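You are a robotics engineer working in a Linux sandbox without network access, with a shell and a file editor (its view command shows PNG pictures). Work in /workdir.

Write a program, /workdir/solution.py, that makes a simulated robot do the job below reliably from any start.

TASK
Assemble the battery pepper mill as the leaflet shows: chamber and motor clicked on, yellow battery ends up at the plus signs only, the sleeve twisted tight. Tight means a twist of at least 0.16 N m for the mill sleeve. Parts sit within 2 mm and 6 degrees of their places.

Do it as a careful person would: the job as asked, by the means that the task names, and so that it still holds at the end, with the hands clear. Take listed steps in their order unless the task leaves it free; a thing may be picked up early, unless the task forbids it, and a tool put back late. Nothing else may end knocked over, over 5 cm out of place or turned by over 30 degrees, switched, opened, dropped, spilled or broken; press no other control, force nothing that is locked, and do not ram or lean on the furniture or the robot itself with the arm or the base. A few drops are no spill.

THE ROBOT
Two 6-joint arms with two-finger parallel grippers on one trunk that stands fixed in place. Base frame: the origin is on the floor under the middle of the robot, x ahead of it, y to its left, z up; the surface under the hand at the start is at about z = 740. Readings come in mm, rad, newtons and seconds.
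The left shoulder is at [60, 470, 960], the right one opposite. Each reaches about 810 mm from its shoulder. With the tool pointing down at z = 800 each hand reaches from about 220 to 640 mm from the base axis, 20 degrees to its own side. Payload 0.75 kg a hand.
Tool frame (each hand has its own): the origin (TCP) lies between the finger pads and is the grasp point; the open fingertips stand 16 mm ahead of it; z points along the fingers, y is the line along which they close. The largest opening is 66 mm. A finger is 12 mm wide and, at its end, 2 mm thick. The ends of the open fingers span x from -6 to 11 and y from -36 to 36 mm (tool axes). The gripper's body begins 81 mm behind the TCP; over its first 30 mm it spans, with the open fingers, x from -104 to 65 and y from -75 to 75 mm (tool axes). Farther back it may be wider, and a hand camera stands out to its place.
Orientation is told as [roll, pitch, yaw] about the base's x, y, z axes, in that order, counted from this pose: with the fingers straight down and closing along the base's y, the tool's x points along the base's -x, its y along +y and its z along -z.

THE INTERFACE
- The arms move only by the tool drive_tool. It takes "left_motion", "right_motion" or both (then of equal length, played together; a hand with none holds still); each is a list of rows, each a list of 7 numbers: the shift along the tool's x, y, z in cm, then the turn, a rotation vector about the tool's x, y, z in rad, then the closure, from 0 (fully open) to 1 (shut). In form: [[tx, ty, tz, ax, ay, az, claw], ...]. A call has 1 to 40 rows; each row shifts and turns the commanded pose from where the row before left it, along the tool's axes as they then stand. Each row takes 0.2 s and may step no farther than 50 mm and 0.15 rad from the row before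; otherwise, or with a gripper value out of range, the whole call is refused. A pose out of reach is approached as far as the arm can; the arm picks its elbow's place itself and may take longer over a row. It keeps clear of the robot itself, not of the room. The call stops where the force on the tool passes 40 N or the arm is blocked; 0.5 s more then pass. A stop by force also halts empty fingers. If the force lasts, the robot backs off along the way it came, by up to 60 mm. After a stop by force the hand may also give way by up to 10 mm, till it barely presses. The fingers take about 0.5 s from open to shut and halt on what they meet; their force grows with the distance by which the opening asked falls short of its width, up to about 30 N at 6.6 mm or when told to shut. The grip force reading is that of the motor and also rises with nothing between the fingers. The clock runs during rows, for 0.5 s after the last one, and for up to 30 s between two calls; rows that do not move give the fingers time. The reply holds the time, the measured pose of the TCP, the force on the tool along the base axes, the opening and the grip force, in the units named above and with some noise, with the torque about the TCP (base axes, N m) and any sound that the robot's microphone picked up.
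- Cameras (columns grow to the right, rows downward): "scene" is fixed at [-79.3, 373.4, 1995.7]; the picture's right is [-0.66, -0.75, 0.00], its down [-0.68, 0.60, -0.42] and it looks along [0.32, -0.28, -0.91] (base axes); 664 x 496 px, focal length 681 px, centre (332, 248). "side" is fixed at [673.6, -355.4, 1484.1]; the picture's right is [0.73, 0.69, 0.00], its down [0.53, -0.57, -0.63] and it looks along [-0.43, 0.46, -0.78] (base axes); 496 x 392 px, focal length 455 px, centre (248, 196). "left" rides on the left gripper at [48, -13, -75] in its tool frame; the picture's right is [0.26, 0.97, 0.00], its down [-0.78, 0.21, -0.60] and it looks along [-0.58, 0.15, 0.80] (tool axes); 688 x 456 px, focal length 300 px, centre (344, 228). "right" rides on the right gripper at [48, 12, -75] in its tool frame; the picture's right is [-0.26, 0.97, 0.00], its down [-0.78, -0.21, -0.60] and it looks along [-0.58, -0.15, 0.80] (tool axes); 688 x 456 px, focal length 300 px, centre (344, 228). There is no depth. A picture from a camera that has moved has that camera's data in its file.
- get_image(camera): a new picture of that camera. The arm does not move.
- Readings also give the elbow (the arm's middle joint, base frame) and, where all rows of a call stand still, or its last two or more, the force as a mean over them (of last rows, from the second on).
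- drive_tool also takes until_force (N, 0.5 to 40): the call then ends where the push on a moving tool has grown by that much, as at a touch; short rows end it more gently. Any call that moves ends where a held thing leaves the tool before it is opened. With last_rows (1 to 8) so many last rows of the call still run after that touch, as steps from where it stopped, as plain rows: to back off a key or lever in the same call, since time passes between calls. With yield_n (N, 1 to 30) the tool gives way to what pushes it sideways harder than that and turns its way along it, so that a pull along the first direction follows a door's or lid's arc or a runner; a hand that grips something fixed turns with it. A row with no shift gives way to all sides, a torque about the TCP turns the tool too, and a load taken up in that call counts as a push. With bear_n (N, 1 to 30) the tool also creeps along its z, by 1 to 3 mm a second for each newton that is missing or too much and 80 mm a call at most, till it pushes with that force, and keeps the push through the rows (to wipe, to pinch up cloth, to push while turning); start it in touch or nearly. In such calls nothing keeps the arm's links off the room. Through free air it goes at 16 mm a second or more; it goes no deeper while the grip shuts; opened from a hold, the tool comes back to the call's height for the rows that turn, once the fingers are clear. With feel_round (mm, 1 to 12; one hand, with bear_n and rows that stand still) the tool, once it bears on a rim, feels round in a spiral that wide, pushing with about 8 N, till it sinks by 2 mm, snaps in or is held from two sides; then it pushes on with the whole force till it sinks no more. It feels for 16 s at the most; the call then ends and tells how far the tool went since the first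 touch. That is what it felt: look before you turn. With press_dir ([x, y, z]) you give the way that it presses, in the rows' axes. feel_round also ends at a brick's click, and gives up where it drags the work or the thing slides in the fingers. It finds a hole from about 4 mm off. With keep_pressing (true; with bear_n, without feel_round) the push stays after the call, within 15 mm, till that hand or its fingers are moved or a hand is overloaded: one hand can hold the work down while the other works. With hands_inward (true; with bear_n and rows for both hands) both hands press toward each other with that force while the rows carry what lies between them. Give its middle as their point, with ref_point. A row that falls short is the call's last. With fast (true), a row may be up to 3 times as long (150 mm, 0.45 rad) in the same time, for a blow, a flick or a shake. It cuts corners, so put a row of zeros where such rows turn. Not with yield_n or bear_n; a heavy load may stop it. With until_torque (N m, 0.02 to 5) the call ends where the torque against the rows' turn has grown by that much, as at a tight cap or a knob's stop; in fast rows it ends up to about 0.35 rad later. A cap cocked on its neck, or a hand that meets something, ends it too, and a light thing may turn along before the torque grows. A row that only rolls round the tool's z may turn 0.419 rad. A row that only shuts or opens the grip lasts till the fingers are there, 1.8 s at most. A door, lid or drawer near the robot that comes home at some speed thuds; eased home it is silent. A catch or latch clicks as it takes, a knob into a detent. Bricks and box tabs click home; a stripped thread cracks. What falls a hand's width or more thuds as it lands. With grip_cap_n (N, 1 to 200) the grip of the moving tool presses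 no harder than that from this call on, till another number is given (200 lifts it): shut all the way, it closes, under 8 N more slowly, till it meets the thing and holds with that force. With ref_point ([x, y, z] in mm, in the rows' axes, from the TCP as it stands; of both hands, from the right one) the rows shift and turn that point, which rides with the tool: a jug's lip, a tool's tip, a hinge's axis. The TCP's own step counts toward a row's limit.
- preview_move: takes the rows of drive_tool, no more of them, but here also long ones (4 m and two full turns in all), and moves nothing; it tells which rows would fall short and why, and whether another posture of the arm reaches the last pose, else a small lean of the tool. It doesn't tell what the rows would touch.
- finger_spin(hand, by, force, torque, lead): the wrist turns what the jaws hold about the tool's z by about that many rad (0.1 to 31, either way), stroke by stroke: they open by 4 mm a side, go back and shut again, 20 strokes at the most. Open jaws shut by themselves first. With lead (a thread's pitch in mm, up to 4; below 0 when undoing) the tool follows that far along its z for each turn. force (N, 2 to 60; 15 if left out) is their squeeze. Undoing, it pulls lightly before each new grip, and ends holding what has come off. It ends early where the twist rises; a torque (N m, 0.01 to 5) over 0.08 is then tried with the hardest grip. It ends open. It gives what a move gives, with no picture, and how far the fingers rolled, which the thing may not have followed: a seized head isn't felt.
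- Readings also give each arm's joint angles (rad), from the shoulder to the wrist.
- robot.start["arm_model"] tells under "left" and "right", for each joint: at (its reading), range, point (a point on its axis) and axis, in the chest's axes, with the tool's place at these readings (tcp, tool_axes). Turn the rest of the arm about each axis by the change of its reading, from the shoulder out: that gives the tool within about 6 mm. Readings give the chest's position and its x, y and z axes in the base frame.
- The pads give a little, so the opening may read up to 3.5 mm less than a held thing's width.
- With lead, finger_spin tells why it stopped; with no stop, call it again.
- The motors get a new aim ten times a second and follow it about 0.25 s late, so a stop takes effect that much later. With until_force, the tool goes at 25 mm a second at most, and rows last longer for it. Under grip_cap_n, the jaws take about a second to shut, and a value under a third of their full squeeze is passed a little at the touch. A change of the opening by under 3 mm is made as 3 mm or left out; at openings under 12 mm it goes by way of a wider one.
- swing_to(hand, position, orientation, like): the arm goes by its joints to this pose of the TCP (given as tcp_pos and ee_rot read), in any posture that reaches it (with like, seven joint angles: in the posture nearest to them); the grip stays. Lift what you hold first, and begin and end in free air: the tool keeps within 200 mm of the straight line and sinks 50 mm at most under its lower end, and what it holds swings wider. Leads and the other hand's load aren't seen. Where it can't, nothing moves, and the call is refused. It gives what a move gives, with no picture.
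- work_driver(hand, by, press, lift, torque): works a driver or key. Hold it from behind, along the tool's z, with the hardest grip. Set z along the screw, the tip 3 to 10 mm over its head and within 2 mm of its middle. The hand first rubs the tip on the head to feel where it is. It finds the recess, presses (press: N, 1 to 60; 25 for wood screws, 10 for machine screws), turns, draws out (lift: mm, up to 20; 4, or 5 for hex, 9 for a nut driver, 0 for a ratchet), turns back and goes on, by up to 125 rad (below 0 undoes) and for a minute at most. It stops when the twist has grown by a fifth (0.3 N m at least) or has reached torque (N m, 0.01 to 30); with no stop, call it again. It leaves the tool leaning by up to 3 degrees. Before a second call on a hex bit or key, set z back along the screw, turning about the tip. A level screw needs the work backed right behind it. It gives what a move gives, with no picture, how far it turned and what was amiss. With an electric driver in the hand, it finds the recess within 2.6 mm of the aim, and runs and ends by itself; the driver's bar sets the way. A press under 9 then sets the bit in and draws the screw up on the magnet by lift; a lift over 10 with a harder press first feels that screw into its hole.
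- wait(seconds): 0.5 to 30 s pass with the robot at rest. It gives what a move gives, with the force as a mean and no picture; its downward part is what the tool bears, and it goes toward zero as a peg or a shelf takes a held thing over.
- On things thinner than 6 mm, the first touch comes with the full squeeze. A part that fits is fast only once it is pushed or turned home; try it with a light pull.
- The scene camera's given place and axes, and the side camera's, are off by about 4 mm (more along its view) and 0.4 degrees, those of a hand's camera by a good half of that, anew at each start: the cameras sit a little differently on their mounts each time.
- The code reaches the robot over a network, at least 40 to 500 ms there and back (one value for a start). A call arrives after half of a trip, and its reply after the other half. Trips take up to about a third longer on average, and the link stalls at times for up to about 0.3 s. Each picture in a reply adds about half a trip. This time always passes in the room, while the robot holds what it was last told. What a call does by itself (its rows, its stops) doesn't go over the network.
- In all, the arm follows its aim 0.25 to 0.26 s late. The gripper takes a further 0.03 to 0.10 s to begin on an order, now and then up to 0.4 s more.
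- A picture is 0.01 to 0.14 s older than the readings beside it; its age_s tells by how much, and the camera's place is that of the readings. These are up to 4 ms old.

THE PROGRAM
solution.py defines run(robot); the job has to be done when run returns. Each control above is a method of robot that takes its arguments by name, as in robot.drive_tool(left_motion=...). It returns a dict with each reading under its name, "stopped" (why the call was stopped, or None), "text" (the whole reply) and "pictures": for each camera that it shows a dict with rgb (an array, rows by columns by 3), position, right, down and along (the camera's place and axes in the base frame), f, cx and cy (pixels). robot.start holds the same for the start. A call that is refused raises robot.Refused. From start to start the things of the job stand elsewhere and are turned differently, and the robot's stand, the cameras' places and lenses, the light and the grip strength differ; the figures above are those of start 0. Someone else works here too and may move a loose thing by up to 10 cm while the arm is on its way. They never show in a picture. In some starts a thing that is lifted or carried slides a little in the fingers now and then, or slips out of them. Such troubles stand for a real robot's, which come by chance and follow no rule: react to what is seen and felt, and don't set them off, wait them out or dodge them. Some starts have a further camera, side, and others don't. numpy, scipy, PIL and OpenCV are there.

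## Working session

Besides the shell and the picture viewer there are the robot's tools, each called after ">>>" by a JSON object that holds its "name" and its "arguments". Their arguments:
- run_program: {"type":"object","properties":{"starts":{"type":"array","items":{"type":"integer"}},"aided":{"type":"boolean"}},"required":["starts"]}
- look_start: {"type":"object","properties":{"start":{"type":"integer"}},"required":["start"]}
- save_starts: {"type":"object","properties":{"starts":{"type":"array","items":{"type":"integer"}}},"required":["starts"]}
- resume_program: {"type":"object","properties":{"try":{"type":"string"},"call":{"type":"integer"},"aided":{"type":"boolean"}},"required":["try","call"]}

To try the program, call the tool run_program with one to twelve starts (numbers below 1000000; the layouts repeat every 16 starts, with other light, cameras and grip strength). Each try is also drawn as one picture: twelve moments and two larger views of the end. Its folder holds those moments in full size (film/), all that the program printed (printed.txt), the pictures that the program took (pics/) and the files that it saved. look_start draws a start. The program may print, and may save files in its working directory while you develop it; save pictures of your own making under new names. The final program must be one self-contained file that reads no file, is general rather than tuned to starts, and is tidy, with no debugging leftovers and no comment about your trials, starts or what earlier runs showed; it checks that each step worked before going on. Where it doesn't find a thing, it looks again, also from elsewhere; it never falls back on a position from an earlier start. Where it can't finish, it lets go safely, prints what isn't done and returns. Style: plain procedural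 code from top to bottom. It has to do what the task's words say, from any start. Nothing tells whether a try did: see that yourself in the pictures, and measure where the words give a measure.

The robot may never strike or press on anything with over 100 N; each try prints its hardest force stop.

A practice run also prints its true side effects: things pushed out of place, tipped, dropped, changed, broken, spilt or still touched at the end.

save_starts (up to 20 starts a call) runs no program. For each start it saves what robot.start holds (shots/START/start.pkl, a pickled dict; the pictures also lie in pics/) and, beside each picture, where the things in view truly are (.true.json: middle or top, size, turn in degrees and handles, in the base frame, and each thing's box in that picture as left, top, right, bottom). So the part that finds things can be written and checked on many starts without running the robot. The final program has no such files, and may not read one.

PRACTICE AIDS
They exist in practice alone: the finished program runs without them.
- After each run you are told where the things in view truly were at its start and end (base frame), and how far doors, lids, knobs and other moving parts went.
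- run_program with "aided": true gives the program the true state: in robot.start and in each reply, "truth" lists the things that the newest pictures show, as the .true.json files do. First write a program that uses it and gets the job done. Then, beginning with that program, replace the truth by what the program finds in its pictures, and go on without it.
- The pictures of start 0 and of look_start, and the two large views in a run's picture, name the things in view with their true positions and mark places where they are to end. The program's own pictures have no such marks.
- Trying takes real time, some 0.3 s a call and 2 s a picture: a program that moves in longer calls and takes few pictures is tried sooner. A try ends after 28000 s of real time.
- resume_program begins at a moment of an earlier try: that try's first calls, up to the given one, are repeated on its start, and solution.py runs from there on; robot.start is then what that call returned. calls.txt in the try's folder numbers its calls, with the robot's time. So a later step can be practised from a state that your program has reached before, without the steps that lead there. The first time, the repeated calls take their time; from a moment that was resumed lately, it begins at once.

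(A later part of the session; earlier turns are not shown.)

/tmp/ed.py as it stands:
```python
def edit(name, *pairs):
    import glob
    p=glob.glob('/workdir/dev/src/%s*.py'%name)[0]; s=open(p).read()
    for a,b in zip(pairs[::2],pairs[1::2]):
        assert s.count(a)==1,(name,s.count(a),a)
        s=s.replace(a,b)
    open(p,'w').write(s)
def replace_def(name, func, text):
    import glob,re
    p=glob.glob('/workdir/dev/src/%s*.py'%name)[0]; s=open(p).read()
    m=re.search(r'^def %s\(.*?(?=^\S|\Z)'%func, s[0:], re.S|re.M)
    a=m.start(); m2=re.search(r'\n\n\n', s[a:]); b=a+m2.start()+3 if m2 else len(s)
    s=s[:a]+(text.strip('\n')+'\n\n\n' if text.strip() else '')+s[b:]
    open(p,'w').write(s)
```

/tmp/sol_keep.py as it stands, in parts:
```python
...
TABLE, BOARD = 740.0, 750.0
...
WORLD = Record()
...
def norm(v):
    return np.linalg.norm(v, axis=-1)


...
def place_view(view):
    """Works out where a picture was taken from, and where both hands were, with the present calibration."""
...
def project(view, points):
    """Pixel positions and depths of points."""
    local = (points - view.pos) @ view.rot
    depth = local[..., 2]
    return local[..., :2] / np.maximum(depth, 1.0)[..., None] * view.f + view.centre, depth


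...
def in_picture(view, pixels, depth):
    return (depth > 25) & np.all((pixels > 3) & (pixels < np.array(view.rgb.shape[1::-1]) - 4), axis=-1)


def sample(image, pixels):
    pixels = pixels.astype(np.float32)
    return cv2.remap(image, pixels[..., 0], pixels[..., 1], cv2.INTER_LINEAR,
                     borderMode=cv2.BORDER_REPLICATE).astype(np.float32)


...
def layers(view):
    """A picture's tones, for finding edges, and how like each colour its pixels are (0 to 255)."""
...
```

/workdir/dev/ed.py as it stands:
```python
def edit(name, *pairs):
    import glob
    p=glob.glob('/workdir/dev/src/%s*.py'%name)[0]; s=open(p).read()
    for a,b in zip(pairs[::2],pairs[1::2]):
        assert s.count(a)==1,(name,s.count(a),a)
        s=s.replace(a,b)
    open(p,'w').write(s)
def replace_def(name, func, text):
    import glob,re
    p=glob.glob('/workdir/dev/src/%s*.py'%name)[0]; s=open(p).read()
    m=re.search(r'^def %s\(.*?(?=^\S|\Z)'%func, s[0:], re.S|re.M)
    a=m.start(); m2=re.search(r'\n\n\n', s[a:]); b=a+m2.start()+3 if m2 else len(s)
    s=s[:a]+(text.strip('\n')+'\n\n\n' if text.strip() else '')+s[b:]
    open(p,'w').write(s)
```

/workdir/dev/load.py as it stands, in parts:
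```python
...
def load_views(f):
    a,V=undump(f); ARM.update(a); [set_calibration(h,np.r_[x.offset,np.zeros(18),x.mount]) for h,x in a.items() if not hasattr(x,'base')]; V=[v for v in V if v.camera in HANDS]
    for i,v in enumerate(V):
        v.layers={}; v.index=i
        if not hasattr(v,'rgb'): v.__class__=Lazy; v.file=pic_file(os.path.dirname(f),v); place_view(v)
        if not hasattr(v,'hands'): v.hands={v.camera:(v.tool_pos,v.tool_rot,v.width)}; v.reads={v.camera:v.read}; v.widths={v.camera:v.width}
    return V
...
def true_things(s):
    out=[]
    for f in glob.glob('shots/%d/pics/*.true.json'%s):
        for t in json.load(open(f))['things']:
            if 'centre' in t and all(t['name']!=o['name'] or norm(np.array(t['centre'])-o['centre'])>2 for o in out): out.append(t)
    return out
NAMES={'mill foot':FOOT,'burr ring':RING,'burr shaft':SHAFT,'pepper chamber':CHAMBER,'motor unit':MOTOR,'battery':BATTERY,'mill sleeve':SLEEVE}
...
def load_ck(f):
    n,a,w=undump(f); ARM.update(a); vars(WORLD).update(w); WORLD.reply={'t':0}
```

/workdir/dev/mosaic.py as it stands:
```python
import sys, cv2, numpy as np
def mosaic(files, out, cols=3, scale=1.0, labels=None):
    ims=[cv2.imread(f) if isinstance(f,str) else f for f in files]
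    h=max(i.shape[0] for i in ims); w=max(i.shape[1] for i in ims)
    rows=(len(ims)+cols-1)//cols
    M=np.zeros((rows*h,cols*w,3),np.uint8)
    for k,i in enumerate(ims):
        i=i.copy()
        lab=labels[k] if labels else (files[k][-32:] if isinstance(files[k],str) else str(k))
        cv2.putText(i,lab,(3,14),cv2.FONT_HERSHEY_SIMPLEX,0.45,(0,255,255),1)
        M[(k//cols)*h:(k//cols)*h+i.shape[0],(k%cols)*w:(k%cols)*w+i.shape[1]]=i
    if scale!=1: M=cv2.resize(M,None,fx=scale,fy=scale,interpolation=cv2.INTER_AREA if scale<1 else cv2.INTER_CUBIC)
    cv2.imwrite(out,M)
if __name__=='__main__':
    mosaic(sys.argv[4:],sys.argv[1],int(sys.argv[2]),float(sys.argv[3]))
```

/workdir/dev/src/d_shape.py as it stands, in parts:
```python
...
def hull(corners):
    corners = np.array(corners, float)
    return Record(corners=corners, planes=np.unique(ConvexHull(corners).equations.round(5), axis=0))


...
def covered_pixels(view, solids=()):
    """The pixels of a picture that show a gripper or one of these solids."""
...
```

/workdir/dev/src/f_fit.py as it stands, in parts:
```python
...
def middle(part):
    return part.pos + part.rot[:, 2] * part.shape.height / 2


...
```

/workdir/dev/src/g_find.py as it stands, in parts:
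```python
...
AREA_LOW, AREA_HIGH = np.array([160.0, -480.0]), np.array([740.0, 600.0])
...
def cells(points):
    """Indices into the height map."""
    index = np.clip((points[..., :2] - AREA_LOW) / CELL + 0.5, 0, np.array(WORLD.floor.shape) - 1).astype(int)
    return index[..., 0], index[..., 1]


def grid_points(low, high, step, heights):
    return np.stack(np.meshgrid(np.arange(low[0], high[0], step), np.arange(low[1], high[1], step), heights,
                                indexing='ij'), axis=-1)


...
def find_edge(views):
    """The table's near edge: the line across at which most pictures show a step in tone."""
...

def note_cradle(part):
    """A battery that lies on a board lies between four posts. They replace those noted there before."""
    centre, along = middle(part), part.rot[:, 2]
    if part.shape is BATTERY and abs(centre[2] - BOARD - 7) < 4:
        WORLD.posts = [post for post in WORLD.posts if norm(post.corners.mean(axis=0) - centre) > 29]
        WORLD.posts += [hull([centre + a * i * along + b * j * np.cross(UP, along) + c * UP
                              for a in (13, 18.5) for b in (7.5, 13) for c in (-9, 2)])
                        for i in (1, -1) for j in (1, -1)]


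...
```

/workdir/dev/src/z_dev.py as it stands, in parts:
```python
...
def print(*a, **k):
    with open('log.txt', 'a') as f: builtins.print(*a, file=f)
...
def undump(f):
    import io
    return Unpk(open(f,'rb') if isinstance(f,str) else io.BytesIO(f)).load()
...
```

```bash
cd /workdir && cat > /tmp/p1.py <<'EOF'
import re,glob
for d in sorted(glob.glob('runs/03[569]_*')):
    calls=[l.split() for l in open(d+'/calls.txt') if l[0].isdigit()]
    kind={int(c[0]):c[3] for c in calls}
    for m in re.finditer(r'#(\d+) (\w+) .*heard: pop',open(d+'/log.txt').read()):
        n=int(m.group(1)); s=''.join(kind[i][0] for i in range(n-110,n+1))
        print(d[5:],n,s)
EOF
python3 /tmp/p1.py; sed -n 75,152p dev/src/d_shape.py; grep -n "def glide" -A42 dev/src/h_plan.py
```

```text
035_start153 1261 ddddddddddddwwwwwdddddddddwgdddddddddddddddddddddwdwwwwdwwwwdwwwwdwwwwdwwwwdwwwwdwwwwdwwwwdwwwwdwwwwdwwwwdwwwwd
036_start182 1488 dddddddwwwwwddddddddddwgddddddddddddddddddddwdwwwwdwwwwdwwwwdwwwwdwwwwdwwwwdwwwwdwwwwdwwwwdwwwwdwwwwdwwwwdwwwwd
036_start184 1597 ddddddddddddddddwwwwwddddddwgddddddddddddddddddddwdwwwwdwwwwdwwwwdwwwwdwwwwdwwwwdwwwwdwwwwdwwwwdwwwwdwwwwdwwwwd
039_start193 1168 wddddddwgwgdddddddddddddddddwwwwwddddddddddwgddddddddddddddddddwdwwwwdwwwwdwwwwdwwwwdwwwwdwwwwdwwwwdwwwwdwwwwdw
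039_start195 1143 ddddddddddddwwwwwdddddddddwgddddddddddddddddwdwwwwdwwwwdwwwwdwwwwdwwwwdwwwwdwwwwdwwwwdwwwwdwwwwdwwwwdwwwwdwwwwd
039_start198 1163 dddddddwgwgdddddddddddddddddddwwwwwddddddddddwgdddddddddddddddddwdwwwwdwwwwdwwwwdwwwwdwwwwdwwwwdwwwwdwwwwdwwwwd
039_start201 1160 dddddwgwgdddddddddddddddddwwwwwdddddddddwgdddddddddddddddddwdwwwwdwwwwdwwwwdwwwwdwwwwdwwwwdwwwwdwwwwdwwwwdwwwwd
039_start203 1526 ddddddddddddddddddwwwwwddddddwgddddddddddddddddddwdwwwwdwwwwdwwwwdwwwwdwwwwdwwwwdwwwwdwwwwdwwwwdwwwwdwwwwdwwwwd
                              (0, 50.3, 0)], [(['green'], 0, 35), (['yellow'], 35, 49)])
SLEEVE = revolve('sleeve', [(23.1, 0, 0.8), (26, 0, 0.3), (26, 124, 0), (24.4, 130, 0), (18.6, 138, 0), (10, 138, 0),
                            (10, 146, 1), (0, 146, 0), (0, 115, 0), (23.1, 115, 0)], [(['red'], 0, 138)], smooth=[2, 3, 4])


# ---------------------------------------------------------------- shape of a gripper

def hull(corners):
    corners = np.array(corners, float)
    return Record(corners=corners, planes=np.unique(ConvexHull(corners).equations.round(5), axis=0))


def convex(sections, spacing):
    """A convex solid through rectangles (z, x from, x to, y from, y to), with points all over its skin."""
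    sections = np.array(sorted(sections), float)
    solid, skin = hull([(x, y, s[0]) for s in sections for x in s[1:3] for y in s[3:5]]), []
    for z in steps(sections[0, 0], sections[-1, 0], spacing):
        x0, x1, y0, y1 = (np.interp(z, sections[:, 0], sections[:, i]) for i in range(1, 5))
        skin += [(x, y, z) for x in steps(x0, x1, spacing) for y in steps(y0, y1, spacing)
                 if x in (x0, x1) or y in (y0, y1) or z in sections[[0, -1], 0]]
    solid.skin = np.array(skin)
    return solid


def solid_distance(solid, points):
    """Signed distance from a convex solid; near its edges it comes out a little short."""
    heights = solid.planes[:, :3] @ points.reshape(-1, 3).T + solid.planes[:, 3:]
    return heights.max(axis=0).reshape(points.shape[:-1])


# The finger on the tool's +y side when shut, its pad, and the rest of the gripper.
FINGERTIP, PAD_MIDDLE = 16.0, 1.4
FINGER = [convex([(16.5, 0, 8, 0, 2), (0, -4, 11.5, 1.5, 9), (-20, -13, 16, 3, 18), (-42, -20, 21, 5, 25)], 8),
          convex([(-38, -19, 22, 5, 24), (-44, -23, 26, 5, 27), (-57, -24, 26, 5, 31), (-72, -22, 21, 5, 36)], 17)]
FINGER_END = [convex([(FINGERTIP, -6, 8, 0, 2), (0, -6, 10, 0, 2)], 4),
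              convex([(0, -4.5, 11.5, 1.5, 9), (-20, -13.5, 16, 3, 18)], 4)]
BODY = [convex([(-70, -24, 24, -76, 76), (-102, -36, 30, -76, 76)], 18),
        convex([(-68, 38, 60, -24, 24), (-92, 25, 65, -24, 24)], 17),
        convex([(-92, -104, -85, -24, 24), (-112, -106, -20, -24, 24), (-140, -85, -20, -24, 24)], 25),
        convex([(-100, -40, 26, -24, 24), (-150, -38, 38, -38, 38), (-225, -38, 38, -38, 38)], 32)]


def crosses(solid, origin, ends, margin):
    """Which of the straight lines from the origin to the ends pass through a convex solid."""
    normals = solid.planes[:, :3]
    outside = normals @ origin + solid.planes[:, 3] - margin
    rate = (ends - origin) @ normals.T
    at = -outside / np.where(np.abs(rate) < 1e-9, 1e-9, rate)
    return np.where(rate < 0, at, 0).max(axis=-1) < np.where(rate >= 0, at, 1).min(axis=-1).clip(max=1)


def behind_grippers(view, points, margin=1.0):
    """Which points a gripper hides in a picture."""
    hidden = np.zeros(len(points), bool)
    for hand, (pos, rot, width) in view.hands.items():
        origin, ends = (view.pos - pos) @ rot, (points - pos) @ rot
        for side in (1, -1):
            flip, gap = np.array([1, side, 1]), np.array([0, width / 2, 0])
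            for solid in FINGER:
                hidden |= crosses(solid, origin * flip - gap, ends * flip - gap, margin)
        if hand != view.camera:
            for solid in BODY:
                hidden |= crosses(solid, origin, ends, margin + 2)
    return hidden


def covered_pixels(view, solids=()):
    """The pixels of a picture that show a gripper or one of these solids."""
    rows, columns = view.rgb.shape[:2]
    grid = np.stack(np.meshgrid(np.arange(4, columns, 8), np.arange(4, rows, 8)), axis=-1)
    ends = view.pos + 2000 * rays(view, grid).reshape(-1, 3)
    hidden = behind_grippers(view, ends, 1.5)
    for solid in solids:
        hidden |= crosses(solid, view.pos, ends, 3.0)
    return cv2.resize(hidden.reshape(grid.shape[:2]).astype(np.uint8), (columns, rows),
                      interpolation=cv2.INTER_NEAREST)


148:def glide(hand, pos, rot, point, way):
149-    """Advances a point of the tool along a line to its place in this pose, in short, corrected steps.
150-
151-    Tells how far short of it the tool has stayed. Where something blocks it, it takes the push off again.
152-    """
153-    arm = ARM[hand]
154-    lag, friction, unloaded, waited = 0.0, 6.0, arm.command, 0
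155-    for _ in range(90):
156-        miss = pose_error(hand, pos, rot, point)[0]
157-        left = miss @ way
158-        aside, step = miss - left * way, min(left, np.clip(left / 4, 1.5, 8.0))
159-        TRACE.append('%.1f(%.1f,%.1f|%.0f)' % (left, norm(aside), lag, -arm.force @ way))  # DEV
160-        if left < 0.4:
161-            break
162-        if norm(aside) > 2.5 and waited < 4:
163-            nudge(hand, point, 0.6 * aside, rot)
164-            waited += 1
165-            continue
166-        nudge(hand, point, step * way + 0.5 * aside, rot)
167-        gained, push = left - pose_error(hand, pos, rot, point)[0] @ way, -arm.force @ way
168-        lag = lag + step - gained if gained < 0.4 * step else 0.0
169-        if lag == 0:
170-            friction, unloaded = max(push, 0.7 * friction + 0.3 * push), arm.command
171-        elif lag > 14 or (lag > 2 and push > friction + 3):
172-            drive(hand, [unloaded])
173-            break
174-    print('DEV glide', *TRACE) if LOUD > 1 else 0; TRACE.clear()  # DEV
175-    return left
176-
177-
```

```bash
cd /workdir && for s in 193 195 198 201 203; do echo "== $s"; awk '/DEV twist/{n++} n>=1' runs/039_start$s/log.txt | grep -E "DEV (glide|press|eased)|heard|motor has" | awk '/DEV press/{p=$0; next} /DEV eased/{print p} {print}' | grep -vE "DEV glide [0-9]{2}\.|DEV eased" | cut -c1-150 | head -${N:-22}; done
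```

```text
== 193
DEV twist -0.0 [0.   0.17 0.23 0.26 0.3  0.32 0.33 0.38 0.08 0.3  0.33 0.21 0.35 0.28 0.38 0.34 0.38 0.31 0.27 0.28] [ 1.6 -1.4 17.5] heard: pop
DEV glide 4.5(0.0,0.0|-4) 4.0(2.0,1.0|8) 2.5(0.8,0.0|6) 2.0(0.5,1.0|6) 1.6(1.1,2.1|9) 0.7(0.7,0.0|10) -0.8(0.5,0.0|8)
DEV glide 5.3(0.5,0.0|-8) 4.8(1.2,1.0|2) 3.2(1.0,0.0|2) 1.9(0.6,0.0|3) 1.2(0.5,0.0|1) 1.1(0.5,1.1|5) 1.1(0.4,2.2|5)
DEV press 28 [ 0.3 -0.2 -1.9] [-0.1 -0.  -0.2] [ 5.1 -7.8 37.1]
2062 s: the motor has come loose
DEV glide 4.5(0.0,0.0|-5) 2.5(0.3,0.0|6) 2.1(0.3,1.1|7)
DEV glide 3.4(0.2,0.0|-5) 2.0(1.2,0.0|-1) 1.6(0.9,1.1|1) 1.5(0.8,2.5|3) 1.4(0.4,3.9|5) 1.4(0.5,5.2|2) 1.3(0.1,6.5|3) 1.0(0.8,7.5|4)
DEV press 40 [-0.6  0.7 -4.9] [0.8 0.6 0.1] [-6.6 10.2 25.3]
2159 s: the motor has come loose
DEV glide 4.5(0.0,0.0|-5) 2.9(0.3,0.0|6) 2.5(0.5,1.1|8) 2.0(1.2,2.1|8) 1.2(1.2,0.0|7) -0.4(0.5,0.0|9)
DEV glide 4.9(0.5,0.0|-9) 4.2(0.9,0.0|1) 2.1(1.5,0.0|2) 1.4(1.3,0.0|2) 1.2(1.5,1.2|8)
DEV press 32 [ -0.8   1.6 -10.6] [1.2 0.9 0.7] [-1.7  3.3 25.6]
2243 s: the motor has come loose
DEV glide 4.5(0.0,0.0|-6) 3.0(1.6,0.0|4) 1.4(1.1,0.0|6) 1.0(0.4,1.0|6) 0.6(0.2,1.6|7) 0.3(0.2,0.0|7)
DEV glide 4.2(0.2,0.0|-7) 2.5(0.7,0.0|2) 1.4(0.4,0.0|6) 1.3(0.4,1.3|5) 1.3(0.5,2.6|6)
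DEV press 28 [-0.4  0.  -2.1] [0.3 0.2 0.3] [ 0.9  0.4 34.2]
2324 s: the motor has come loose
DEV glide 4.5(0.0,0.0|-5) 4.2(1.3,1.2|7) 2.1(1.7,0.0|6) 1.7(1.2,1.1|8) 1.2(0.7,2.1|8) -0.7(0.8,0.0|9)
DEV glide 5.2(0.8,0.0|-9) 5.1(1.6,1.4|3) 4.3(1.4,0.0|2) 2.2(1.1,0.0|2) 1.2(0.7,0.0|5) 1.0(1.0,1.0|10) 0.9(1.2,1.9|14)
DEV press 36 [-0.2  0.7 -1.8] [ 0.5  0.4 -0. ] [-6.7  9.3 34.4]
2412 s: the motor has come loose
DEV glide 4.5(0.0,0.0|-5) 4.3(0.4,1.3|6) 3.8(1.7,2.3|8) 1.9(1.5,0.0|6) 0.3(0.6,0.0|9)
== 195
DEV twist 0.0 [0.   0.08 0.07 0.1  0.14 0.36 0.3  0.24 0.23 0.32 0.31 0.22 0.31 0.33 0.26 0.33 0.34 0.38 0.41 0.35] [-2.5  3.1 19.6] heard: pop
DEV glide 4.5(0.0,0.0|-8) 4.3(0.2,1.3|7) 2.4(0.5,0.0|7) 2.0(0.6,1.1|8) 1.7(0.8,2.3|9) 1.0(0.7,0.0|7) -0.5(0.6,0.0|9)
DEV glide 5.0(0.6,0.0|-9) 3.6(0.7,0.0|2) 1.2(0.7,0.0|0) 1.1(0.5,1.1|4) 1.0(0.5,2.1|5) 1.0(0.5,3.1|6)
DEV press 32 [-0.4  0.2 -1.8] [ 0.1  0.2 -0.2] [-2.3  0.4 33.9]
1802 s: the motor has come loose
DEV glide 4.5(0.0,0.0|-6) 2.3(0.5,0.0|5) 2.1(0.4,1.3|6) 1.5(0.6,0.0|8) 1.1(0.9,1.1|9) 0.0(0.2,0.0|9)
DEV glide 4.5(0.2,0.0|-9) 3.5(0.7,0.0|2) 1.8(0.1,0.0|2) 1.3(0.5,1.0|4) 1.1(0.5,2.1|3) 1.1(0.5,3.2|5)
DEV press 32 [ -0.3   1.3 -10. ] [1.  0.7 0.3] [-4.8  6.2 23.7]
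1883 s: the motor has come loose
DEV glide 4.5(0.0,0.0|-6) 2.6(0.6,0.0|7) 1.0(0.5,0.0|8) 0.6(0.8,0.0|8) 0.2(0.7,0.0|6)
DEV glide 4.3(0.7,0.0|-6) 3.0(0.6,0.0|2) 1.2(0.4,0.0|9) 1.1(0.8,1.1|11) 1.0(0.9,2.1|9) 1.0(0.8,3.1|9) 1.0(0.7,4.1|12) 1.0(0.6,5.1|10)
DEV press 32 [ -0.5   1.3 -12.1] [1.3 0.6 0.3] [-1.4  2.5 25.1]
1956 s: the motor has come loose
DEV glide 4.5(0.0,0.0|-2) 4.0(0.6,1.0|9) 1.7(0.4,0.0|6) 1.3(0.5,1.1|7) 1.1(0.3,2.2|8)
DEV glide 4.3(0.5,0.0|-5) 1.7(1.1,0.0|2) 1.2(0.9,1.0|5) 1.2(0.8,2.2|4) 1.2(0.6,3.4|6) 1.3(0.6,4.7|7) 1.2(0.6,5.8|7)
   #1383 drive_tool {}: heard: snap
DEV press 20 [-0.   0.1 -2. ] [ 0.  -0.1 -0. ] [-2.   2.3 21.7]
== 198
DEV twist -0.02 [0.   0.1  0.17 0.2  0.22 0.25 0.26 0.34 0.37 0.33 0.37 0.33 0.32 0.26 0.22 0.31 0.33 0.32 0.33 0.31] [-2.   3.  15.3] heard: pop
DEV glide 4.5(0.0,0.0|-1) 2.6(0.8,0.0|5) 0.2(0.4,0.0|8)
DEV glide 4.3(0.4,0.0|-8) 1.9(0.7,0.0|0) 1.4(0.8,1.0|3) 1.2(0.6,2.2|5)
   #1229 drive_tool {}: heard: snap
DEV press 20 [ 0.2 -0.1 -1.7] [0.2 0.2 0.1] [ 0.   0.1 24.1]
== 201
DEV twist 0.01 [0.   0.13 0.15 0.19 0.21 0.24 0.22 0.26 0.28 0.22 0.2  0.3  0.23 0.24 0.3  0.35 0.35 0.32 0.23 0.22] [ 2.5 -2.2 18.4] heard: pop
DEV glide 4.5(0.0,0.0|-1) 2.6(0.8,0.0|7) 0.2(0.4,0.0|8)
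DEV glide 4.3(0.4,0.0|-8) 1.2(0.6,0.0|3) 1.1(0.7,1.1|7) 0.9(0.9,2.0|13)
   #1220 drive_tool {}: heard: snap
DEV press 16 [ 0.2  0.  -2.1] [ 0.1  0.2 -0. ] [-5.7  5.7 16.6]
== 203
   #1526 drive_tool {}: heard: pop
DEV twist 0.02 [0.   0.1  0.08 0.22 0.2  0.2  0.41 0.32 0.18 0.11 0.11 0.11 0.26 0.34 0.46 0.3  0.29 0.27 0.22 0.25] [-4.2  4.  13. ] heard: pop
DEV glide 4.5(0.0,0.0|0) 4.4(0.0,1.4|0) 3.2(0.3,0.0|1) 2.6(1.2,0.9|-0) 2.4(1.0,2.2|-0) 2.3(0.2,3.6|-0) 3.0(0.7,5.8|1) 2.7(0.9,7.0|4) 2.3(0.2,8.1|-0) 0
DEV glide 4.5(0.7,0.0|-7) 3.6(0.4,0.0|2) 0.9(0.5,0.0|2) 0.7(0.3,0.7|3) 0.6(0.3,1.3|6)
   #1585 drive_tool {}: heard: snap
DEV press 16 [ 0.4  0.1 -1.7] [ 0.1  0.3 -0. ] [ 3.9 -4.9 23.5]
```

```bash
cd /workdir
cat dev/src/d_cam.py; python3 - <<'EOF'
exec(open('/workdir/dev/load.py').read())
for s in (1,15,10):
    print(s,[(t['name'],t['centre'],t.get('size')) for t in true_things(s) if t['name'] not in NAMES and 'pizza box ' not in t['name']])
EOF
```

```text
# ---------------------------------------------------------------- cameras

def camera_mount(hand, error=np.zeros(6)):
    """Place and axes of a hand's camera in its tool frame, with the mounting error applied."""
    s = SIDE[hand]
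    along = unit(np.array([-0.5769, 0.1527 * s, 0.8024]))
    right = unit(np.cross([0.0, 0.0, s], along) * -s)
    axes = np.stack([right, np.cross(along, right), along], axis=1)
    return np.array([47.65, -12.7 * s, -75.05]) + error[:3], turn(error[3:]) @ axes


def place_view(view):
    """Works out where a picture was taken from, and where both hands were, with the present calibration."""
    hand, arm = view.camera, ARM[view.camera]
    bias = np.median(arm.biases, axis=0)
    place, axes = camera_mount(hand)
    rot = turn(-bias[3:]) @ view.given_rot @ axes.T
    view.reads[hand] = posture_near(hand, view.given_pos - bias[:3] - rot @ place, rot, view.reads[hand], True)
    view.hands = {h: (*forward(h, q + joint_error(h, q)), view.widths[h]) for h, q in view.reads.items()}
    place, axes = camera_mount(hand, arm.mount)
    pos, rot = view.hands[hand][:2]
    view.pos, view.rot = pos + rot @ place, rot @ axes


def look(hand):
    """A new picture from a hand's camera."""
    picture, arm = WORLD.robot.get_image(camera=hand)['pictures'][hand], ARM[hand]
    view = Record(camera=hand, rgb=np.asarray(picture['rgb'], np.uint8), f=picture['f'], layers={},
                  centre=np.array([picture['cx'], picture['cy']]) - 0.5, given_pos=np.array(picture['position']),
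                  given_rot=turn(turn_vector(np.array([picture['right'], picture['down'], picture['along']]).T)),
                  reads={h: ARM[h].read for h in HANDS}, widths={h: ARM[h].width for h in HANDS})
    place, axes = camera_mount(hand)
    arm.biases.append(np.r_[view.given_pos - arm.read_pos - arm.read_rot @ place,
                            turn_vector(view.given_rot @ (arm.read_rot @ axes).T)])
    place_view(view)
    return view


def project(view, points):
    """Pixel positions and depths of points."""
    local = (points - view.pos) @ view.rot
    depth = local[..., 2]
    return local[..., :2] / np.maximum(depth, 1.0)[..., None] * view.f + view.centre, depth


def pixel_slopes(view, pixels, depth):
    """How the pixel positions of some points change as the points move."""
    slopes = np.dstack([np.broadcast_to(view.f * np.eye(2), (len(depth), 2, 2)), view.centre - pixels])
    return slopes / np.maximum(depth, 20)[:, None, None] @ view.rot.T


def rays(view, pixels):
    pixels = np.asarray(pixels, float)
    return unit(np.concatenate([(pixels - view.centre) / view.f, np.ones(pixels.shape[:-1] + (1,))],
                               axis=-1) @ view.rot.T)


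def in_picture(view, pixels, depth):
    return (depth > 25) & np.all((pixels > 3) & (pixels < np.array(view.rgb.shape[1::-1]) - 4), axis=-1)


def sample(image, pixels):
    pixels = pixels.astype(np.float32)
    return cv2.remap(image, pixels[..., 0], pixels[..., 1], cv2.INTER_LINEAR,
                     borderMode=cv2.BORDER_REPLICATE).astype(np.float32)


# ---------------------------------------------------------------- colours

def ramp(value, zero, one):
    return np.clip((value - zero) / (one - zero), 0, 1)


def balance_white(views, points):
    """Takes each camera's white from the paper around the printed points that it sees."""
    for hand in HANDS:
        colours = []
        for view in (v for v in views if v.camera == hand):
            pixels, depth = project(view, points + [0, 6, 0])
            pixels = pixels[in_picture(view, pixels, depth)].astype(int)
            colours.append(view.rgb[pixels[:, 1], pixels[:, 0]])
        colours = np.concatenate(colours)
        ARM[hand].white = np.median(colours[colours.min(axis=1) >= np.percentile(colours.min(axis=1), 70)], axis=0)


def layers(view):
    """A picture's tones, for finding edges, and how like each colour its pixels are (0 to 255)."""
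    if not view.layers:
        image = cv2.GaussianBlur(view.rgb, (0, 0), 0.7) / ARM[view.camera].white.astype(np.float32)
        red, green, blue = cv2.split(np.log(image + 0.06))
        warm, sunny, light = red - green, green - blue, image.max(axis=2)
        grey = ramp(np.abs(warm), 0.2, 0.12) * ramp(np.abs(sunny), 0.21, 0.13)
        tone, cool = (0.8 * image) ** 0.7, cv2.GaussianBlur(blue - red, (0, 0), 1)
        slope = np.hypot(*(cv2.Sobel(tone, -1, *order) for order in ((1, 0), (0, 1)))).max(axis=2)
        busy = ramp(cv2.GaussianBlur(cv2.dilate(slope, np.ones((3, 3))), (0, 0), 1.5), 0.1, 0.35)
        fine = ramp(cv2.morphologyEx(cool, cv2.MORPH_TOPHAT, np.ones((31, 31))), 0.07, 0.2)
        maps = dict(red=ramp(warm - sunny, 0.2, 0.45), green=ramp(warm, -0.12, -0.3),
                    yellow=ramp(sunny - np.abs(warm), 0.45, 0.7), pale=grey * ramp(light, 0.2, 0.35),
                    dark=grey * ramp(light, 0.7, 0.5),
                    board=ramp(warm, 0.17, 0.12) * ramp(sunny, 0.12, 0.2) * ramp(light, 0.4, 0.55),
                    steel=fine * busy * ramp(np.abs(cool), 0.45, 0.25), busy=busy, tone=tone)
        view.layers = {name: (255 * m.clip(0, 1)).astype(np.uint8) for name, m in maps.items()}
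    return view.layers


def colour_map(view, colours):
    return np.maximum.reduce([layers(view)[name] for name in colours])


1 [('grinder parts board', [475.0, 385.0, 745.0], [190.0, 200.0, 10.0]), ('battery parts board', [450.0, -48.0, 749.0], [200.0, 200.0, 19.0]), ('mint chocolate', [320.0, -305.0, 748.0], [70.0, 30.0, 16.0]), ('milk chocolate', [395.0, -305.0, 748.0], [70.0, 30.0, 16.0]), ('leaflet', [753.0, 146.0, 873.0], [420.0, 193.0, 265.0]), ('marshmallow pack', [480.0, -303.0, 752.0], [75.0, 52.0, 24.0])]
15 [('battery parts board', [474.0, -24.0, 749.0], [200.0, 200.0, 19.0]), ('grinder parts board', [461.0, 347.0, 745.0], [190.0, 200.0, 10.0]), ('mint chocolate', [320.0, -305.0, 748.0], [70.0, 30.0, 16.0]), ('milk chocolate', [395.0, -305.0, 748.0], [70.0, 30.0, 16.0]), ('marshmallow pack', [480.0, -303.0, 752.0], [75.0, 52.0, 24.0]), ('cracker pack', [580.0, -287.0, 751.0], [105.0, 55.0, 22.0])]
10 [('battery parts board', [361.0, -50.0, 749.0], [200.0, 200.0, 19.0]), ('grinder parts board', [339.0, 364.0, 745.0], [190.0, 200.0, 10.0]), ('marshmallow pack', [380.0, -302.0, 752.0], [75.0, 52.0, 24.0]), ('milk chocolate', [295.0, -305.0, 748.0], [70.0, 30.0, 16.0]), ('cracker pack', [480.0, -287.0, 751.0], [105.0, 55.0, 22.0]), ('mint chocolate', [220.0, -305.0, 748.0], [70.0, 30.0, 16.0])]
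```

```bash
cd /workdir && cat > /tmp/b1.py <<'EOF'
exec(open('dev/load.py').read())
ims=[]
for run in sys.argv[1:]:
    run='runs/'+run
    V=load_views(run+'/views.pkl'); load_ck(run+'/ck_1.pkl'); n=undump(run+'/ck_1.pkl')[0]
    V=[v for v in V if v.n<=n]; [place_view(v) for v in V]
    G=grid_points(AREA_LOW,AREA_HIGH,2.0,[TABLE])[:,:,0]; S=[]
    for v in V:
        px,d=project(v,G); ok=in_picture(v,px,d)&(sample(covered_pixels(v),px)==0)
        S.append(np.where(ok[...,None],sample(v.rgb,px),np.nan))
    im=np.nan_to_num(np.nanmedian(S,axis=0)).astype(np.uint8)[::-1,::-1,::-1].copy()
    for y in (-225,): cv2.line(im,(int((600-y)/2),0),(int((600-y)/2),300),(0,255,255),1)
    ims.append(im)
cv2.imwrite('dev/m1.png',np.vstack([np.hstack(ims[i:i+2]) for i in range(0,len(ims),2)]))
EOF
python3 /tmp/b1.py 039_start193 039_start194 039_start196 039_start201 039_start202 039_start207 2>&1 | grep -v Warn | tail -3
```

```text
  im=np.nan_to_num(np.nanmedian(S,axis=0)).astype(np.uint8)[::-1,::-1,::-1].copy()
```

View /workdir/dev/m1.png

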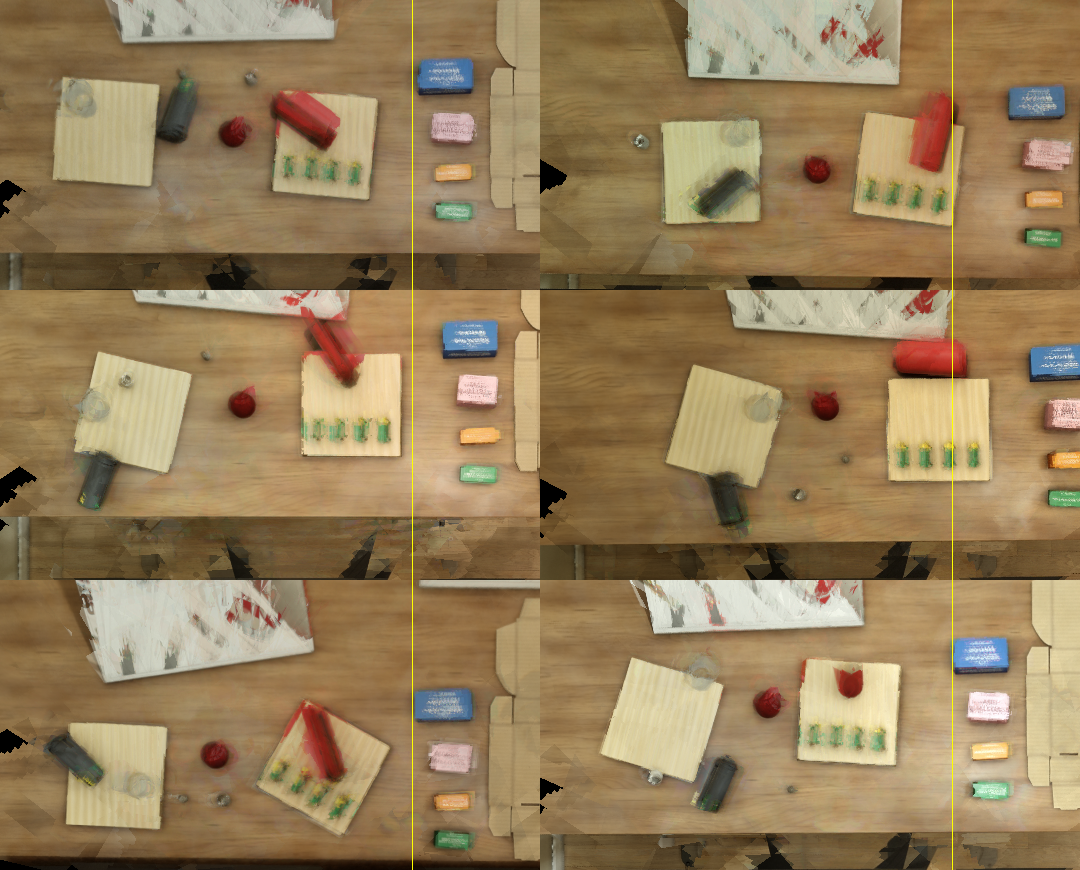

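```bash
cd /workdir && sed -n 1,147p dev/src/h_plan.py; cat dev/src/i_look.py
```

```text
# ---------------------------------------------------------------- keeping clear of things

TRUNK = [hull([(x, y, z) for y in span for x, z in ((-200, 500), (-200, top), (back, top), (192, ledge), (192, 500))])
         for span, back, top, ledge in (((-340, 340), 90, 960, 848), ((330, 620), 135, 1020, 900),
                                        ((-620, -330), 135, 1020, 900))]
LINK = convex([(-30, -40, 40, -40, 40), (330, -40, 40, -40, 40)], 400)
TRAVEL_GAP = 20.0


def arm_solids(hand, q):
    """A hand and its forearm as convex solids, each with the frame that it is given in."""
    _, joints, pos, rot = chain(hand, q)
    solids = [(solid, pos, rot) for solid in BODY]
    for side in (1, -1):
        solids += [(solid, pos + side * ARM[hand].width / 2 * rot[:, 1], rot * [1, side, 1]) for solid in FINGER]
    for start, end in (joints[1:3], joints[2:4]):
        solids.append((LINK, start, upright_to(unit(end - start))))
    return solids


def clearance(hand, q, width=None, load=None, ignore=(), other=None, aloft=False):
    """The smallest gap between an arm and anything else, for each of some postures.

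    The load is the part in the hand, if it is to count; other is the posture of the other arm.
    Aloft, the gap to the table counts for less, so that ways lead high over whatever lies there.
    """
    q, width = np.atleast_2d(q), ARM[hand].width if width is None else width
    finger = np.concatenate([solid.skin for solid in FINGER + FINGER_END]) + [0, width / 2, 0]
    local = [finger, finger * [1, -1, 1]] + [solid.skin for solid in BODY]
    local = np.concatenate(local + ([load.pos + load.shape.skin @ load.rot.T] if load else []))
    _, joints, pos, rot = chain(hand, q)
    forearm = joints[:, 2, None] + np.linspace(0, 1, 8)[:, None] * (joints[:, 3] - joints[:, 2])[:, None]
    points = np.concatenate([pos[:, None] + local @ rot.transpose(0, 2, 1), forearm], axis=1).astype(np.float32)
    padding = np.r_[ramp(local[:, 2], -20, -70) * 6, np.full(8, 42.0)]
    gap = (points[..., 2] - WORLD.floor[cells(points)] - padding) * (0.3 if aloft else 1) + padding
    partner = OTHER[hand]
    things = [(solid, np.zeros(3), np.eye(3)) for solid in WORLD.stands + WORLD.posts + TRUNK]
    things += arm_solids(partner, posture(partner) if other is None else other)
    things += [(part.shape, *world_pose(part)) for part in WORLD.parts + WORLD.decoys * WORLD.in_doubt
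               if part.hand != hand and part not in ignore]
    coordinates = points.transpose(0, 2, 1).copy()
    low, high = coordinates.min(axis=2) - 70, coordinates.max(axis=2) + 70
    for thing, origin, axes in things:
        round_part = hasattr(thing, 'field')
        corners = origin + (thing.skin if round_part else thing.corners) @ axes.T
        near = np.all((low < corners.max(axis=0)) & (high > corners.min(axis=0)), axis=1)
        if near.any():
            distance = shape_distance if round_part else solid_distance
            gap[near] = np.minimum(gap[near], distance(thing, (points[near] - origin) @ axes))
    return (gap - padding).min(axis=1)


def sweep(a, b):
    """About how far the gripper's parts go between two postures."""
    return norm((b - a) * [500, 500, 450, 250, 300, 110])


def plan_path(hand, goal):
    """Postures to pass through on the way to the goal: two random trees, grown until they meet, or None."""
    ends, load = np.array([posture(hand), goal]), ARM[hand].held
    end_gaps = clearance(hand, ends, load=load, aloft=True)

    def free_share(a, b):
        line = np.linspace(a, b, int(sweep(a, b) / 14) + 2)
        needed = (end_gaps - 1.5 + 0.06 * sweep(line[:, None], ends)).min(axis=1).clip(max=TRAVEL_GAP)
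        for first in range(0, len(line), 24):
            blocked = clearance(hand, line[first:first + 24], load=load, aloft=True) < needed[first:first + 24]
            if blocked.any():
                return max(first + blocked.argmax() - 2, 0) / (len(line) - 1)
        return 1.0

    def grow(tree, target):
        branch = min(tree, key=lambda b: sweep(b[-1], target))
        share = free_share(branch[-1], target)
        if share > 0:
            tree.append(branch + [branch[-1] + share * (target - branch[-1])])
        return share

    rng, trees = WORLD.rng, [[[ends[0]]], [[ends[1]]]]
    if end_gaps[1] < 1:
        return None
    if free_share(*ends) == 1:
        return [goal]
    for attempt in range(300):
        side = attempt % 2
        target = ends[side] + rng.random() * (ends[1 - side] - ends[side]) * (attempt % 4 > 1)
        target = target + (0.3 + attempt / 100) * rng.normal([0, -0.7, 0, 0, 0, 0], [0.5, 0.4, 0.5, 0.5, 0.5, 0.5])
        if grow(trees[side], target.clip(JOINT_LOW, JOINT_HIGH)) and grow(trees[1 - side], trees[side][-1][-1]) == 1:
            path, short = trees[0][-1] + trees[1][-1][-2::-1], [ends[0]]
            while len(path) > 1:
                skip = next((i for i in range(len(path) - 1, 1, -1) if free_share(path[0], path[i]) == 1), 1)
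                path = path[skip:]
                short.append(path[0])
            return short[1:]
    return None


def take_path(hand, path):
    for via in path:
        follow(hand, [via])
    print('DEV arrived', hand, len(path), (tool_pose(hand)[0] - forward(hand, path[-1])[0]).round(1), np.degrees(norm(turn_vector(tool_pose(hand)[1] @ forward(hand, path[-1])[1].T))).round(1), (1000 * (posture(hand) - path[-1])).round(), path[-1]) if LOUD > 2 else 0  # DEV


def travel(hand, goal):
    """Takes an arm to a posture through free air."""
    path = plan_path(hand, goal)
    if not path:
        raise Trouble(f'there is no free way for the {hand} hand')
    take_path(hand, path)


def parked(hand):
    return mirrored_posture(hand, PARKING)


def park(hand):
    if sweep(posture(hand), parked(hand)) > 40:
        travel(hand, parked(hand))


def line_to(hand, pos, rot, spacing=12.0):
    """Postures along the straight line from the tool's present pose to this one."""
    q, (start, axes), path = posture(hand), tool_pose(hand), []
    swing = turn_vector(rot @ axes.T)
    for share in np.linspace(0, 1, int(max(norm(pos - start), 150 * norm(swing)) / spacing) + 2)[1:]:
        q = posture_near(hand, start + share * (pos - start), turn(share * swing) @ axes, q)
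        path.append(q)
    return path


def shift_hand(hand, shift):
    """A straight move that keeps the tool's orientation."""
    pos, rot = tool_pose(hand)
    follow(hand, line_to(hand, pos + shift, rot), fine=True)


def withdraw(hand):
    """Takes a hand that is close to something away from it: upward with a load, else where there is most room."""
    load = ARM[hand].held
    for _ in range(6):
        if clearance(hand, posture(hand), load=load)[0] > (TRAVEL_GAP if load else 12):
            break
        pos, rot = tool_pose(hand)
        ways = [UP] if load else [-rot[:, 2], UP]
        shift_hand(hand, 25 * max(ways, key=lambda way: clearance(hand, line_to(hand, pos + 25 * way, rot)).mean()))


# ---------------------------------------------------------------- looking closely

def camera_postures(hand, target, distances):
    """Postures from which a hand's camera sees a point beyond its fingertips."""
    distance, *angles = np.reshape(np.meshgrid(distances, np.arange(0, 360, 20), (0, 15, 30, 50, 70, 90),
                                               (0, 180, 90, -90)), (4, -1))
    rot, (place, axes) = tool_axes(*np.radians(angles)), camera_mount(hand)
    aim = place + distance[:, None] * (axes @ unit(np.array([0, -0.3, 1])))
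    q = inverse(hand, target - np.einsum('nij,nj->ni', rot, aim), rot)
    return q[leeway(q) > 0.08]


def planned_view(hand, q):
    """Where a picture in this posture would be taken from."""
    (pos, rot), (place, axes), partner = forward(hand, q), camera_mount(hand, ARM[hand].mount), OTHER[hand]
    hands = {hand: (pos, rot, ARM[hand].width), partner: (*tool_pose(partner), ARM[partner].width)}
    return Record(camera=hand, pos=pos + rot @ place, rot=rot @ axes, hands=hands, f=300.0,
                  centre=np.array([344, 228]), rgb=np.empty((456, 688, 0)))


def information(eyes, target):
    """How well pictures from these places fix a point, in each direction."""
    sight = eyes - target
    across = np.eye(3) - 0.95 * unit(sight)[..., :, None] * unit(sight)[..., None, :]
    return across * (150 / norm(sight)[..., None, None]) ** 1.5


def whims(count):
    """Small random costs, so that a step that has failed is tried in another way."""
    return 0.15 * min(WORLD.troubles, 3) * WORLD.rng.random(count)


def look_at(hand, points, views=(), ignore=(), distance=130.0, others=(None,), steepest=1.0):
    """A picture of some points, from where it adds most to the views at hand; None if there is no such place.

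    The parts to ignore hide nothing. The arm stays clear of the other one in each of the other postures.
    """
    target, parts = points.mean(axis=0), [part for part in WORLD.parts if part not in ignore]
    if ARM[hand].width < FULL_OPENING - 3 and not ARM[hand].held:
        set_opening(hand, FULL_OPENING)
    known = 0.03 * np.eye(3) + sum(information(view.pos, target) * visible(view, points, parts).mean()
                                   for view in views)
    q = camera_postures(hand, target, distance * np.array([1, 1.3, 1.7, 2.3]))
    pos, rot = forward(hand, q)
    eyes = pos + rot @ camera_mount(hand)[0]
    gains = information(eyes, target)
    costs = sweep(q, posture(hand)) / 2500 + 6 * (unit(eyes - target)[:, 2] - steepest).clip(min=0) + whims(len(q))
    hopes, choices = np.log(np.linalg.det(known + gains)) - costs, []
    for i in np.argsort(-hopes):
        if len(choices) > 2 and hopes[i] < max(choices)[0]:
            break
        if all(clearance(hand, q[i], load=ARM[hand].held, other=other)[0] > 22 for other in others):
            share = visible(planned_view(hand, q[i]), points, parts).mean()
            if share > 0.3:
                choices.append((np.log(np.linalg.det(known + share ** 2 * gains[i])) - costs[i], i))
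    for _, i in sorted(choices, reverse=True)[:3]:
        path = plan_path(hand, q[i])
        if path:
            take_path(hand, path)
            return steady_look(hand)
    return None


def steady_look(hand):
    pause()
    return look(hand)


def skin_points(part):
    pos, rot = world_pose(part)
    return pos + part.shape.skin[::len(part.shape.skin) // 30 + 1] @ rot.T


def inspect(hand, part, count, views=()):
    """Takes more close pictures of a part."""
    views = list(views)
    for _ in range(count):
        view = look_at(hand, skin_points(part), views, [part], 110 + 0.5 * part.shape.height, steepest=0.9)
        views += [view] if view else []
    return views
```

```bash
cd /workdir && cat > /tmp/e2.py <<'EOF'
exec(open('/workdir/dev/ed.py').read())
edit('g_', "def note_cradle(part):", '''def find_clutter(views):
    """Boxes round the other things on the table: patches of another colour, away from the boards and the parts."""
    grid, tones = grid_points((WORLD.edge + 16, AREA_LOW[1]), AREA_HIGH, 4.0, [TABLE + 12])[:, :, 0], []
    for view in views:
        pixels, depth = project(view, grid)
        shown = in_picture(view, pixels, depth) & (sample(covered_pixels(view, WORLD.stands), pixels) == 0)
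        tones.append(np.where(shown[..., None], np.log(sample(layers(view)['tone'], pixels) + 10), np.nan))
    tone = np.ma.median(np.ma.masked_invalid(tones), axis=0)
    bare = ~ndimage.binary_dilation(WORLD.floor[cells(grid)] > TABLE, iterations=5) & ~tone.mask[..., 0]
    tone = tone.filled(0) - np.median(tone.data[bare], axis=0)
    odd = bare & (np.ptp(tone, axis=2) + 0.7 * tone.mean(axis=2).clip(min=0) > 0.22)
    for part in WORLD.parts:
        odd &= norm(grid - middle(part)) > 25 + 0.8 * part.shape.height
    patches, count = ndimage.label(ndimage.binary_opening(odd, np.ones((4, 4))))
    boxes = [cv2.boxPoints(cv2.minAreaRect(grid[patches == i + 1][:, :2].astype(np.float32))) for i in range(count)]
    WORLD.clutter = [hull([(*corner, z) for corner in box for z in (TABLE - 10, TABLE + 28)]) for box in boxes]


def note_cradle(part):''')
EOF
python3 /tmp/e2.py; cat > /tmp/b2.py <<'EOF'
exec(open('dev/load.py').read())
import warnings; warnings.simplefilter('ignore')
ims=[]
for run in sys.argv[1:]:
    V=load_views(run+'/views.pkl'); load_ck(run+'/ck_1.pkl'); n=undump(run+'/ck_1.pkl')[0]
    V=[v for v in V if v.n<=n]; [place_view(v) for v in V]
    find_edge(V); t=time.time(); find_clutter(V); t=time.time()-t
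    G=grid_points(AREA_LOW,AREA_HIGH,3.0,[TABLE+12])[:,:,0]; S=[]
    for v in V:
        px,d=project(v,G); ok=in_picture(v,px,d)&(sample(covered_pixels(v),px)==0)
        S.append(np.where(ok[...,None],sample(v.rgb,px),np.nan))
    im=np.nan_to_num(np.nanmedian(S,axis=0)).astype(np.uint8)[::-1,::-1,::-1].copy()
    for b in WORLD.clutter:
        c=b.corners[::2]; cv2.polylines(im,[np.rint(np.c_[(600-c[:,1])/3,(740-c[:,0])/3]).astype(np.int32)],True,(0,255,255),1)
    cv2.putText(im,'%s %.1fs'%(run[-3:],t),(5,15),0,.5,(255,255,255))
    ims.append(im)
while len(ims)%4: ims.append(0*im)
cv2.imwrite('dev/m1.png',np.vstack([np.hstack(ims[i:i+4]) for i in range(0,len(ims),4)]))
EOF
python3 /tmp/b2.py runs/039_* runs/036_* 2>&1 | grep -v "DEV edge" | grep -vE "^ " | tail -3
```

```text
(no output)
```

View /workdir/dev/m1.png

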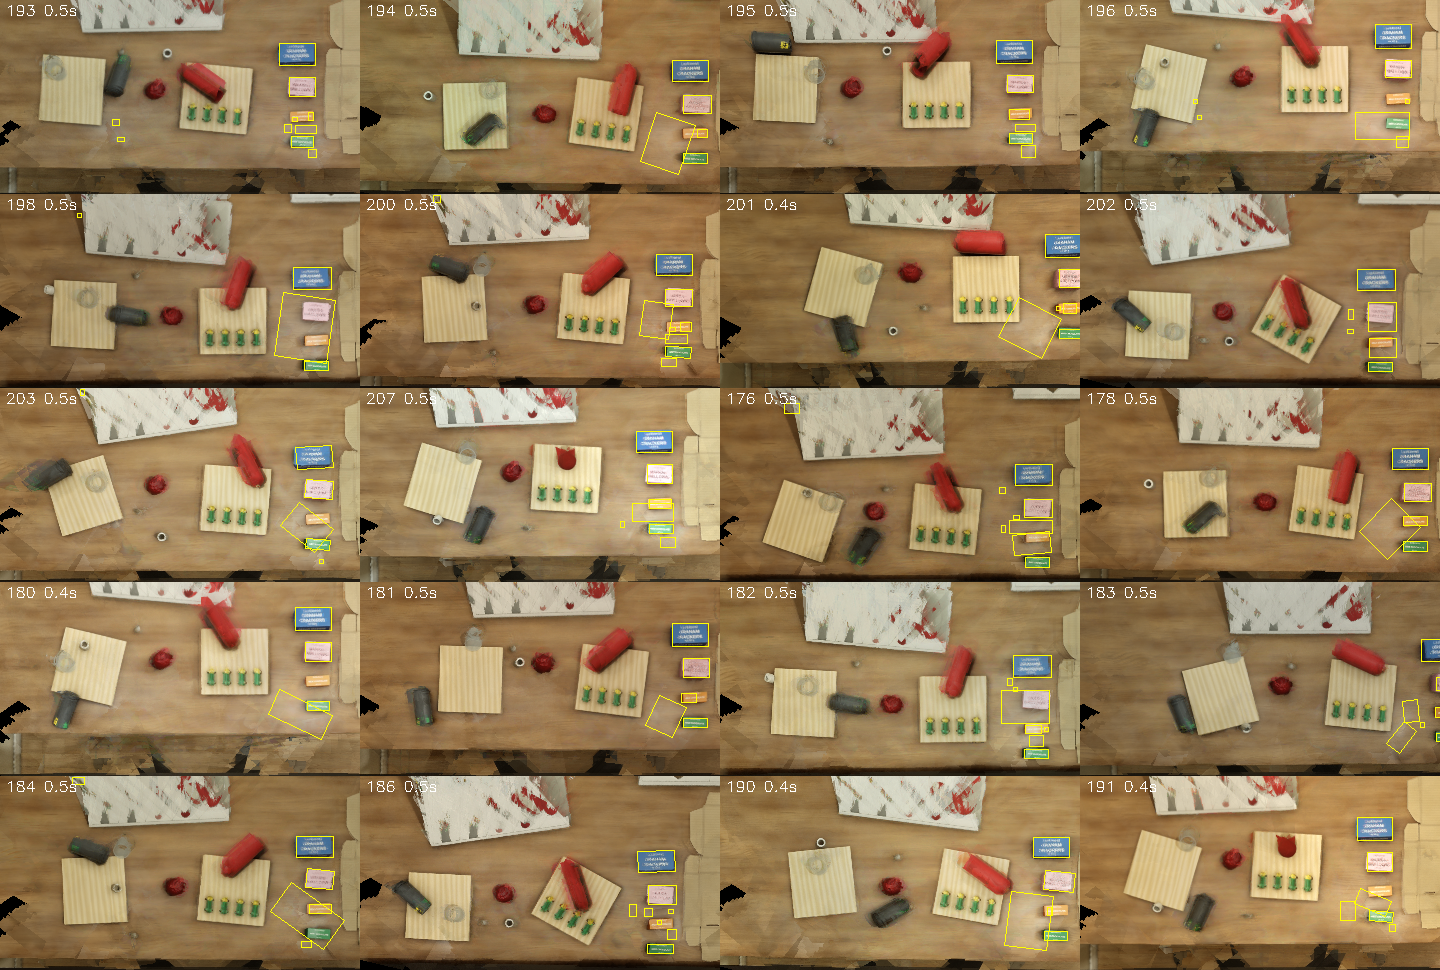

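```bash
cd /workdir && cat > /tmp/e2.py <<'EOF'
exec(open('/workdir/dev/ed.py').read())
replace_def('g_', 'find_clutter', '''def find_clutter(views):
    """Boxes round the other things on the table: sharply outlined patches, away from the boards and the parts."""
    grid, tones = grid_points((WORLD.edge + 16, AREA_LOW[1]), AREA_HIGH, 3.0, [TABLE + 15])[:, :, 0], []
    for view in views:
        pixels, depth = project(view, grid)
        shown = in_picture(view, pixels, depth) & (sample(covered_pixels(view, WORLD.stands), pixels) == 0)
        tones.append(np.where(shown[..., None], np.log(sample(layers(view)['tone'], pixels) + 10), np.nan))
    tones = np.ma.masked_invalid(tones)
    tone = np.ma.median(tones, axis=0).filled(0)
    contrast = cv2.morphologyEx(tone, cv2.MORPH_GRADIENT, np.ones((3, 3))).max(axis=2)
    known = ndimage.binary_dilation((WORLD.floor[cells(grid)] > TABLE) | (tones.count(axis=0)[..., 0] < 3), iterations=8)
    for part in WORLD.parts:
        known |= norm(grid - middle(part)) < 25 + 0.8 * part.shape.height
    odd = ndimage.binary_fill_holes((contrast > 0.17) & ~known)
    patches, count = ndimage.label(ndimage.binary_opening(odd, np.ones((7, 7))))
    boxes = [cv2.boxPoints(cv2.minAreaRect(grid[patches == i + 1][:, :2].astype(np.float32))) for i in range(count)]
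    WORLD.clutter = [hull([(*corner, z) for corner in box for z in (TABLE - 10, TABLE + 28)]) for box in boxes]
''')
EOF
python3 /tmp/e2.py; python3 /tmp/b2.py runs/039_* runs/036_* 2>&1 | grep -v "DEV edge" | grep -vE "^ " | tail -3
```

```text
(no output)
```

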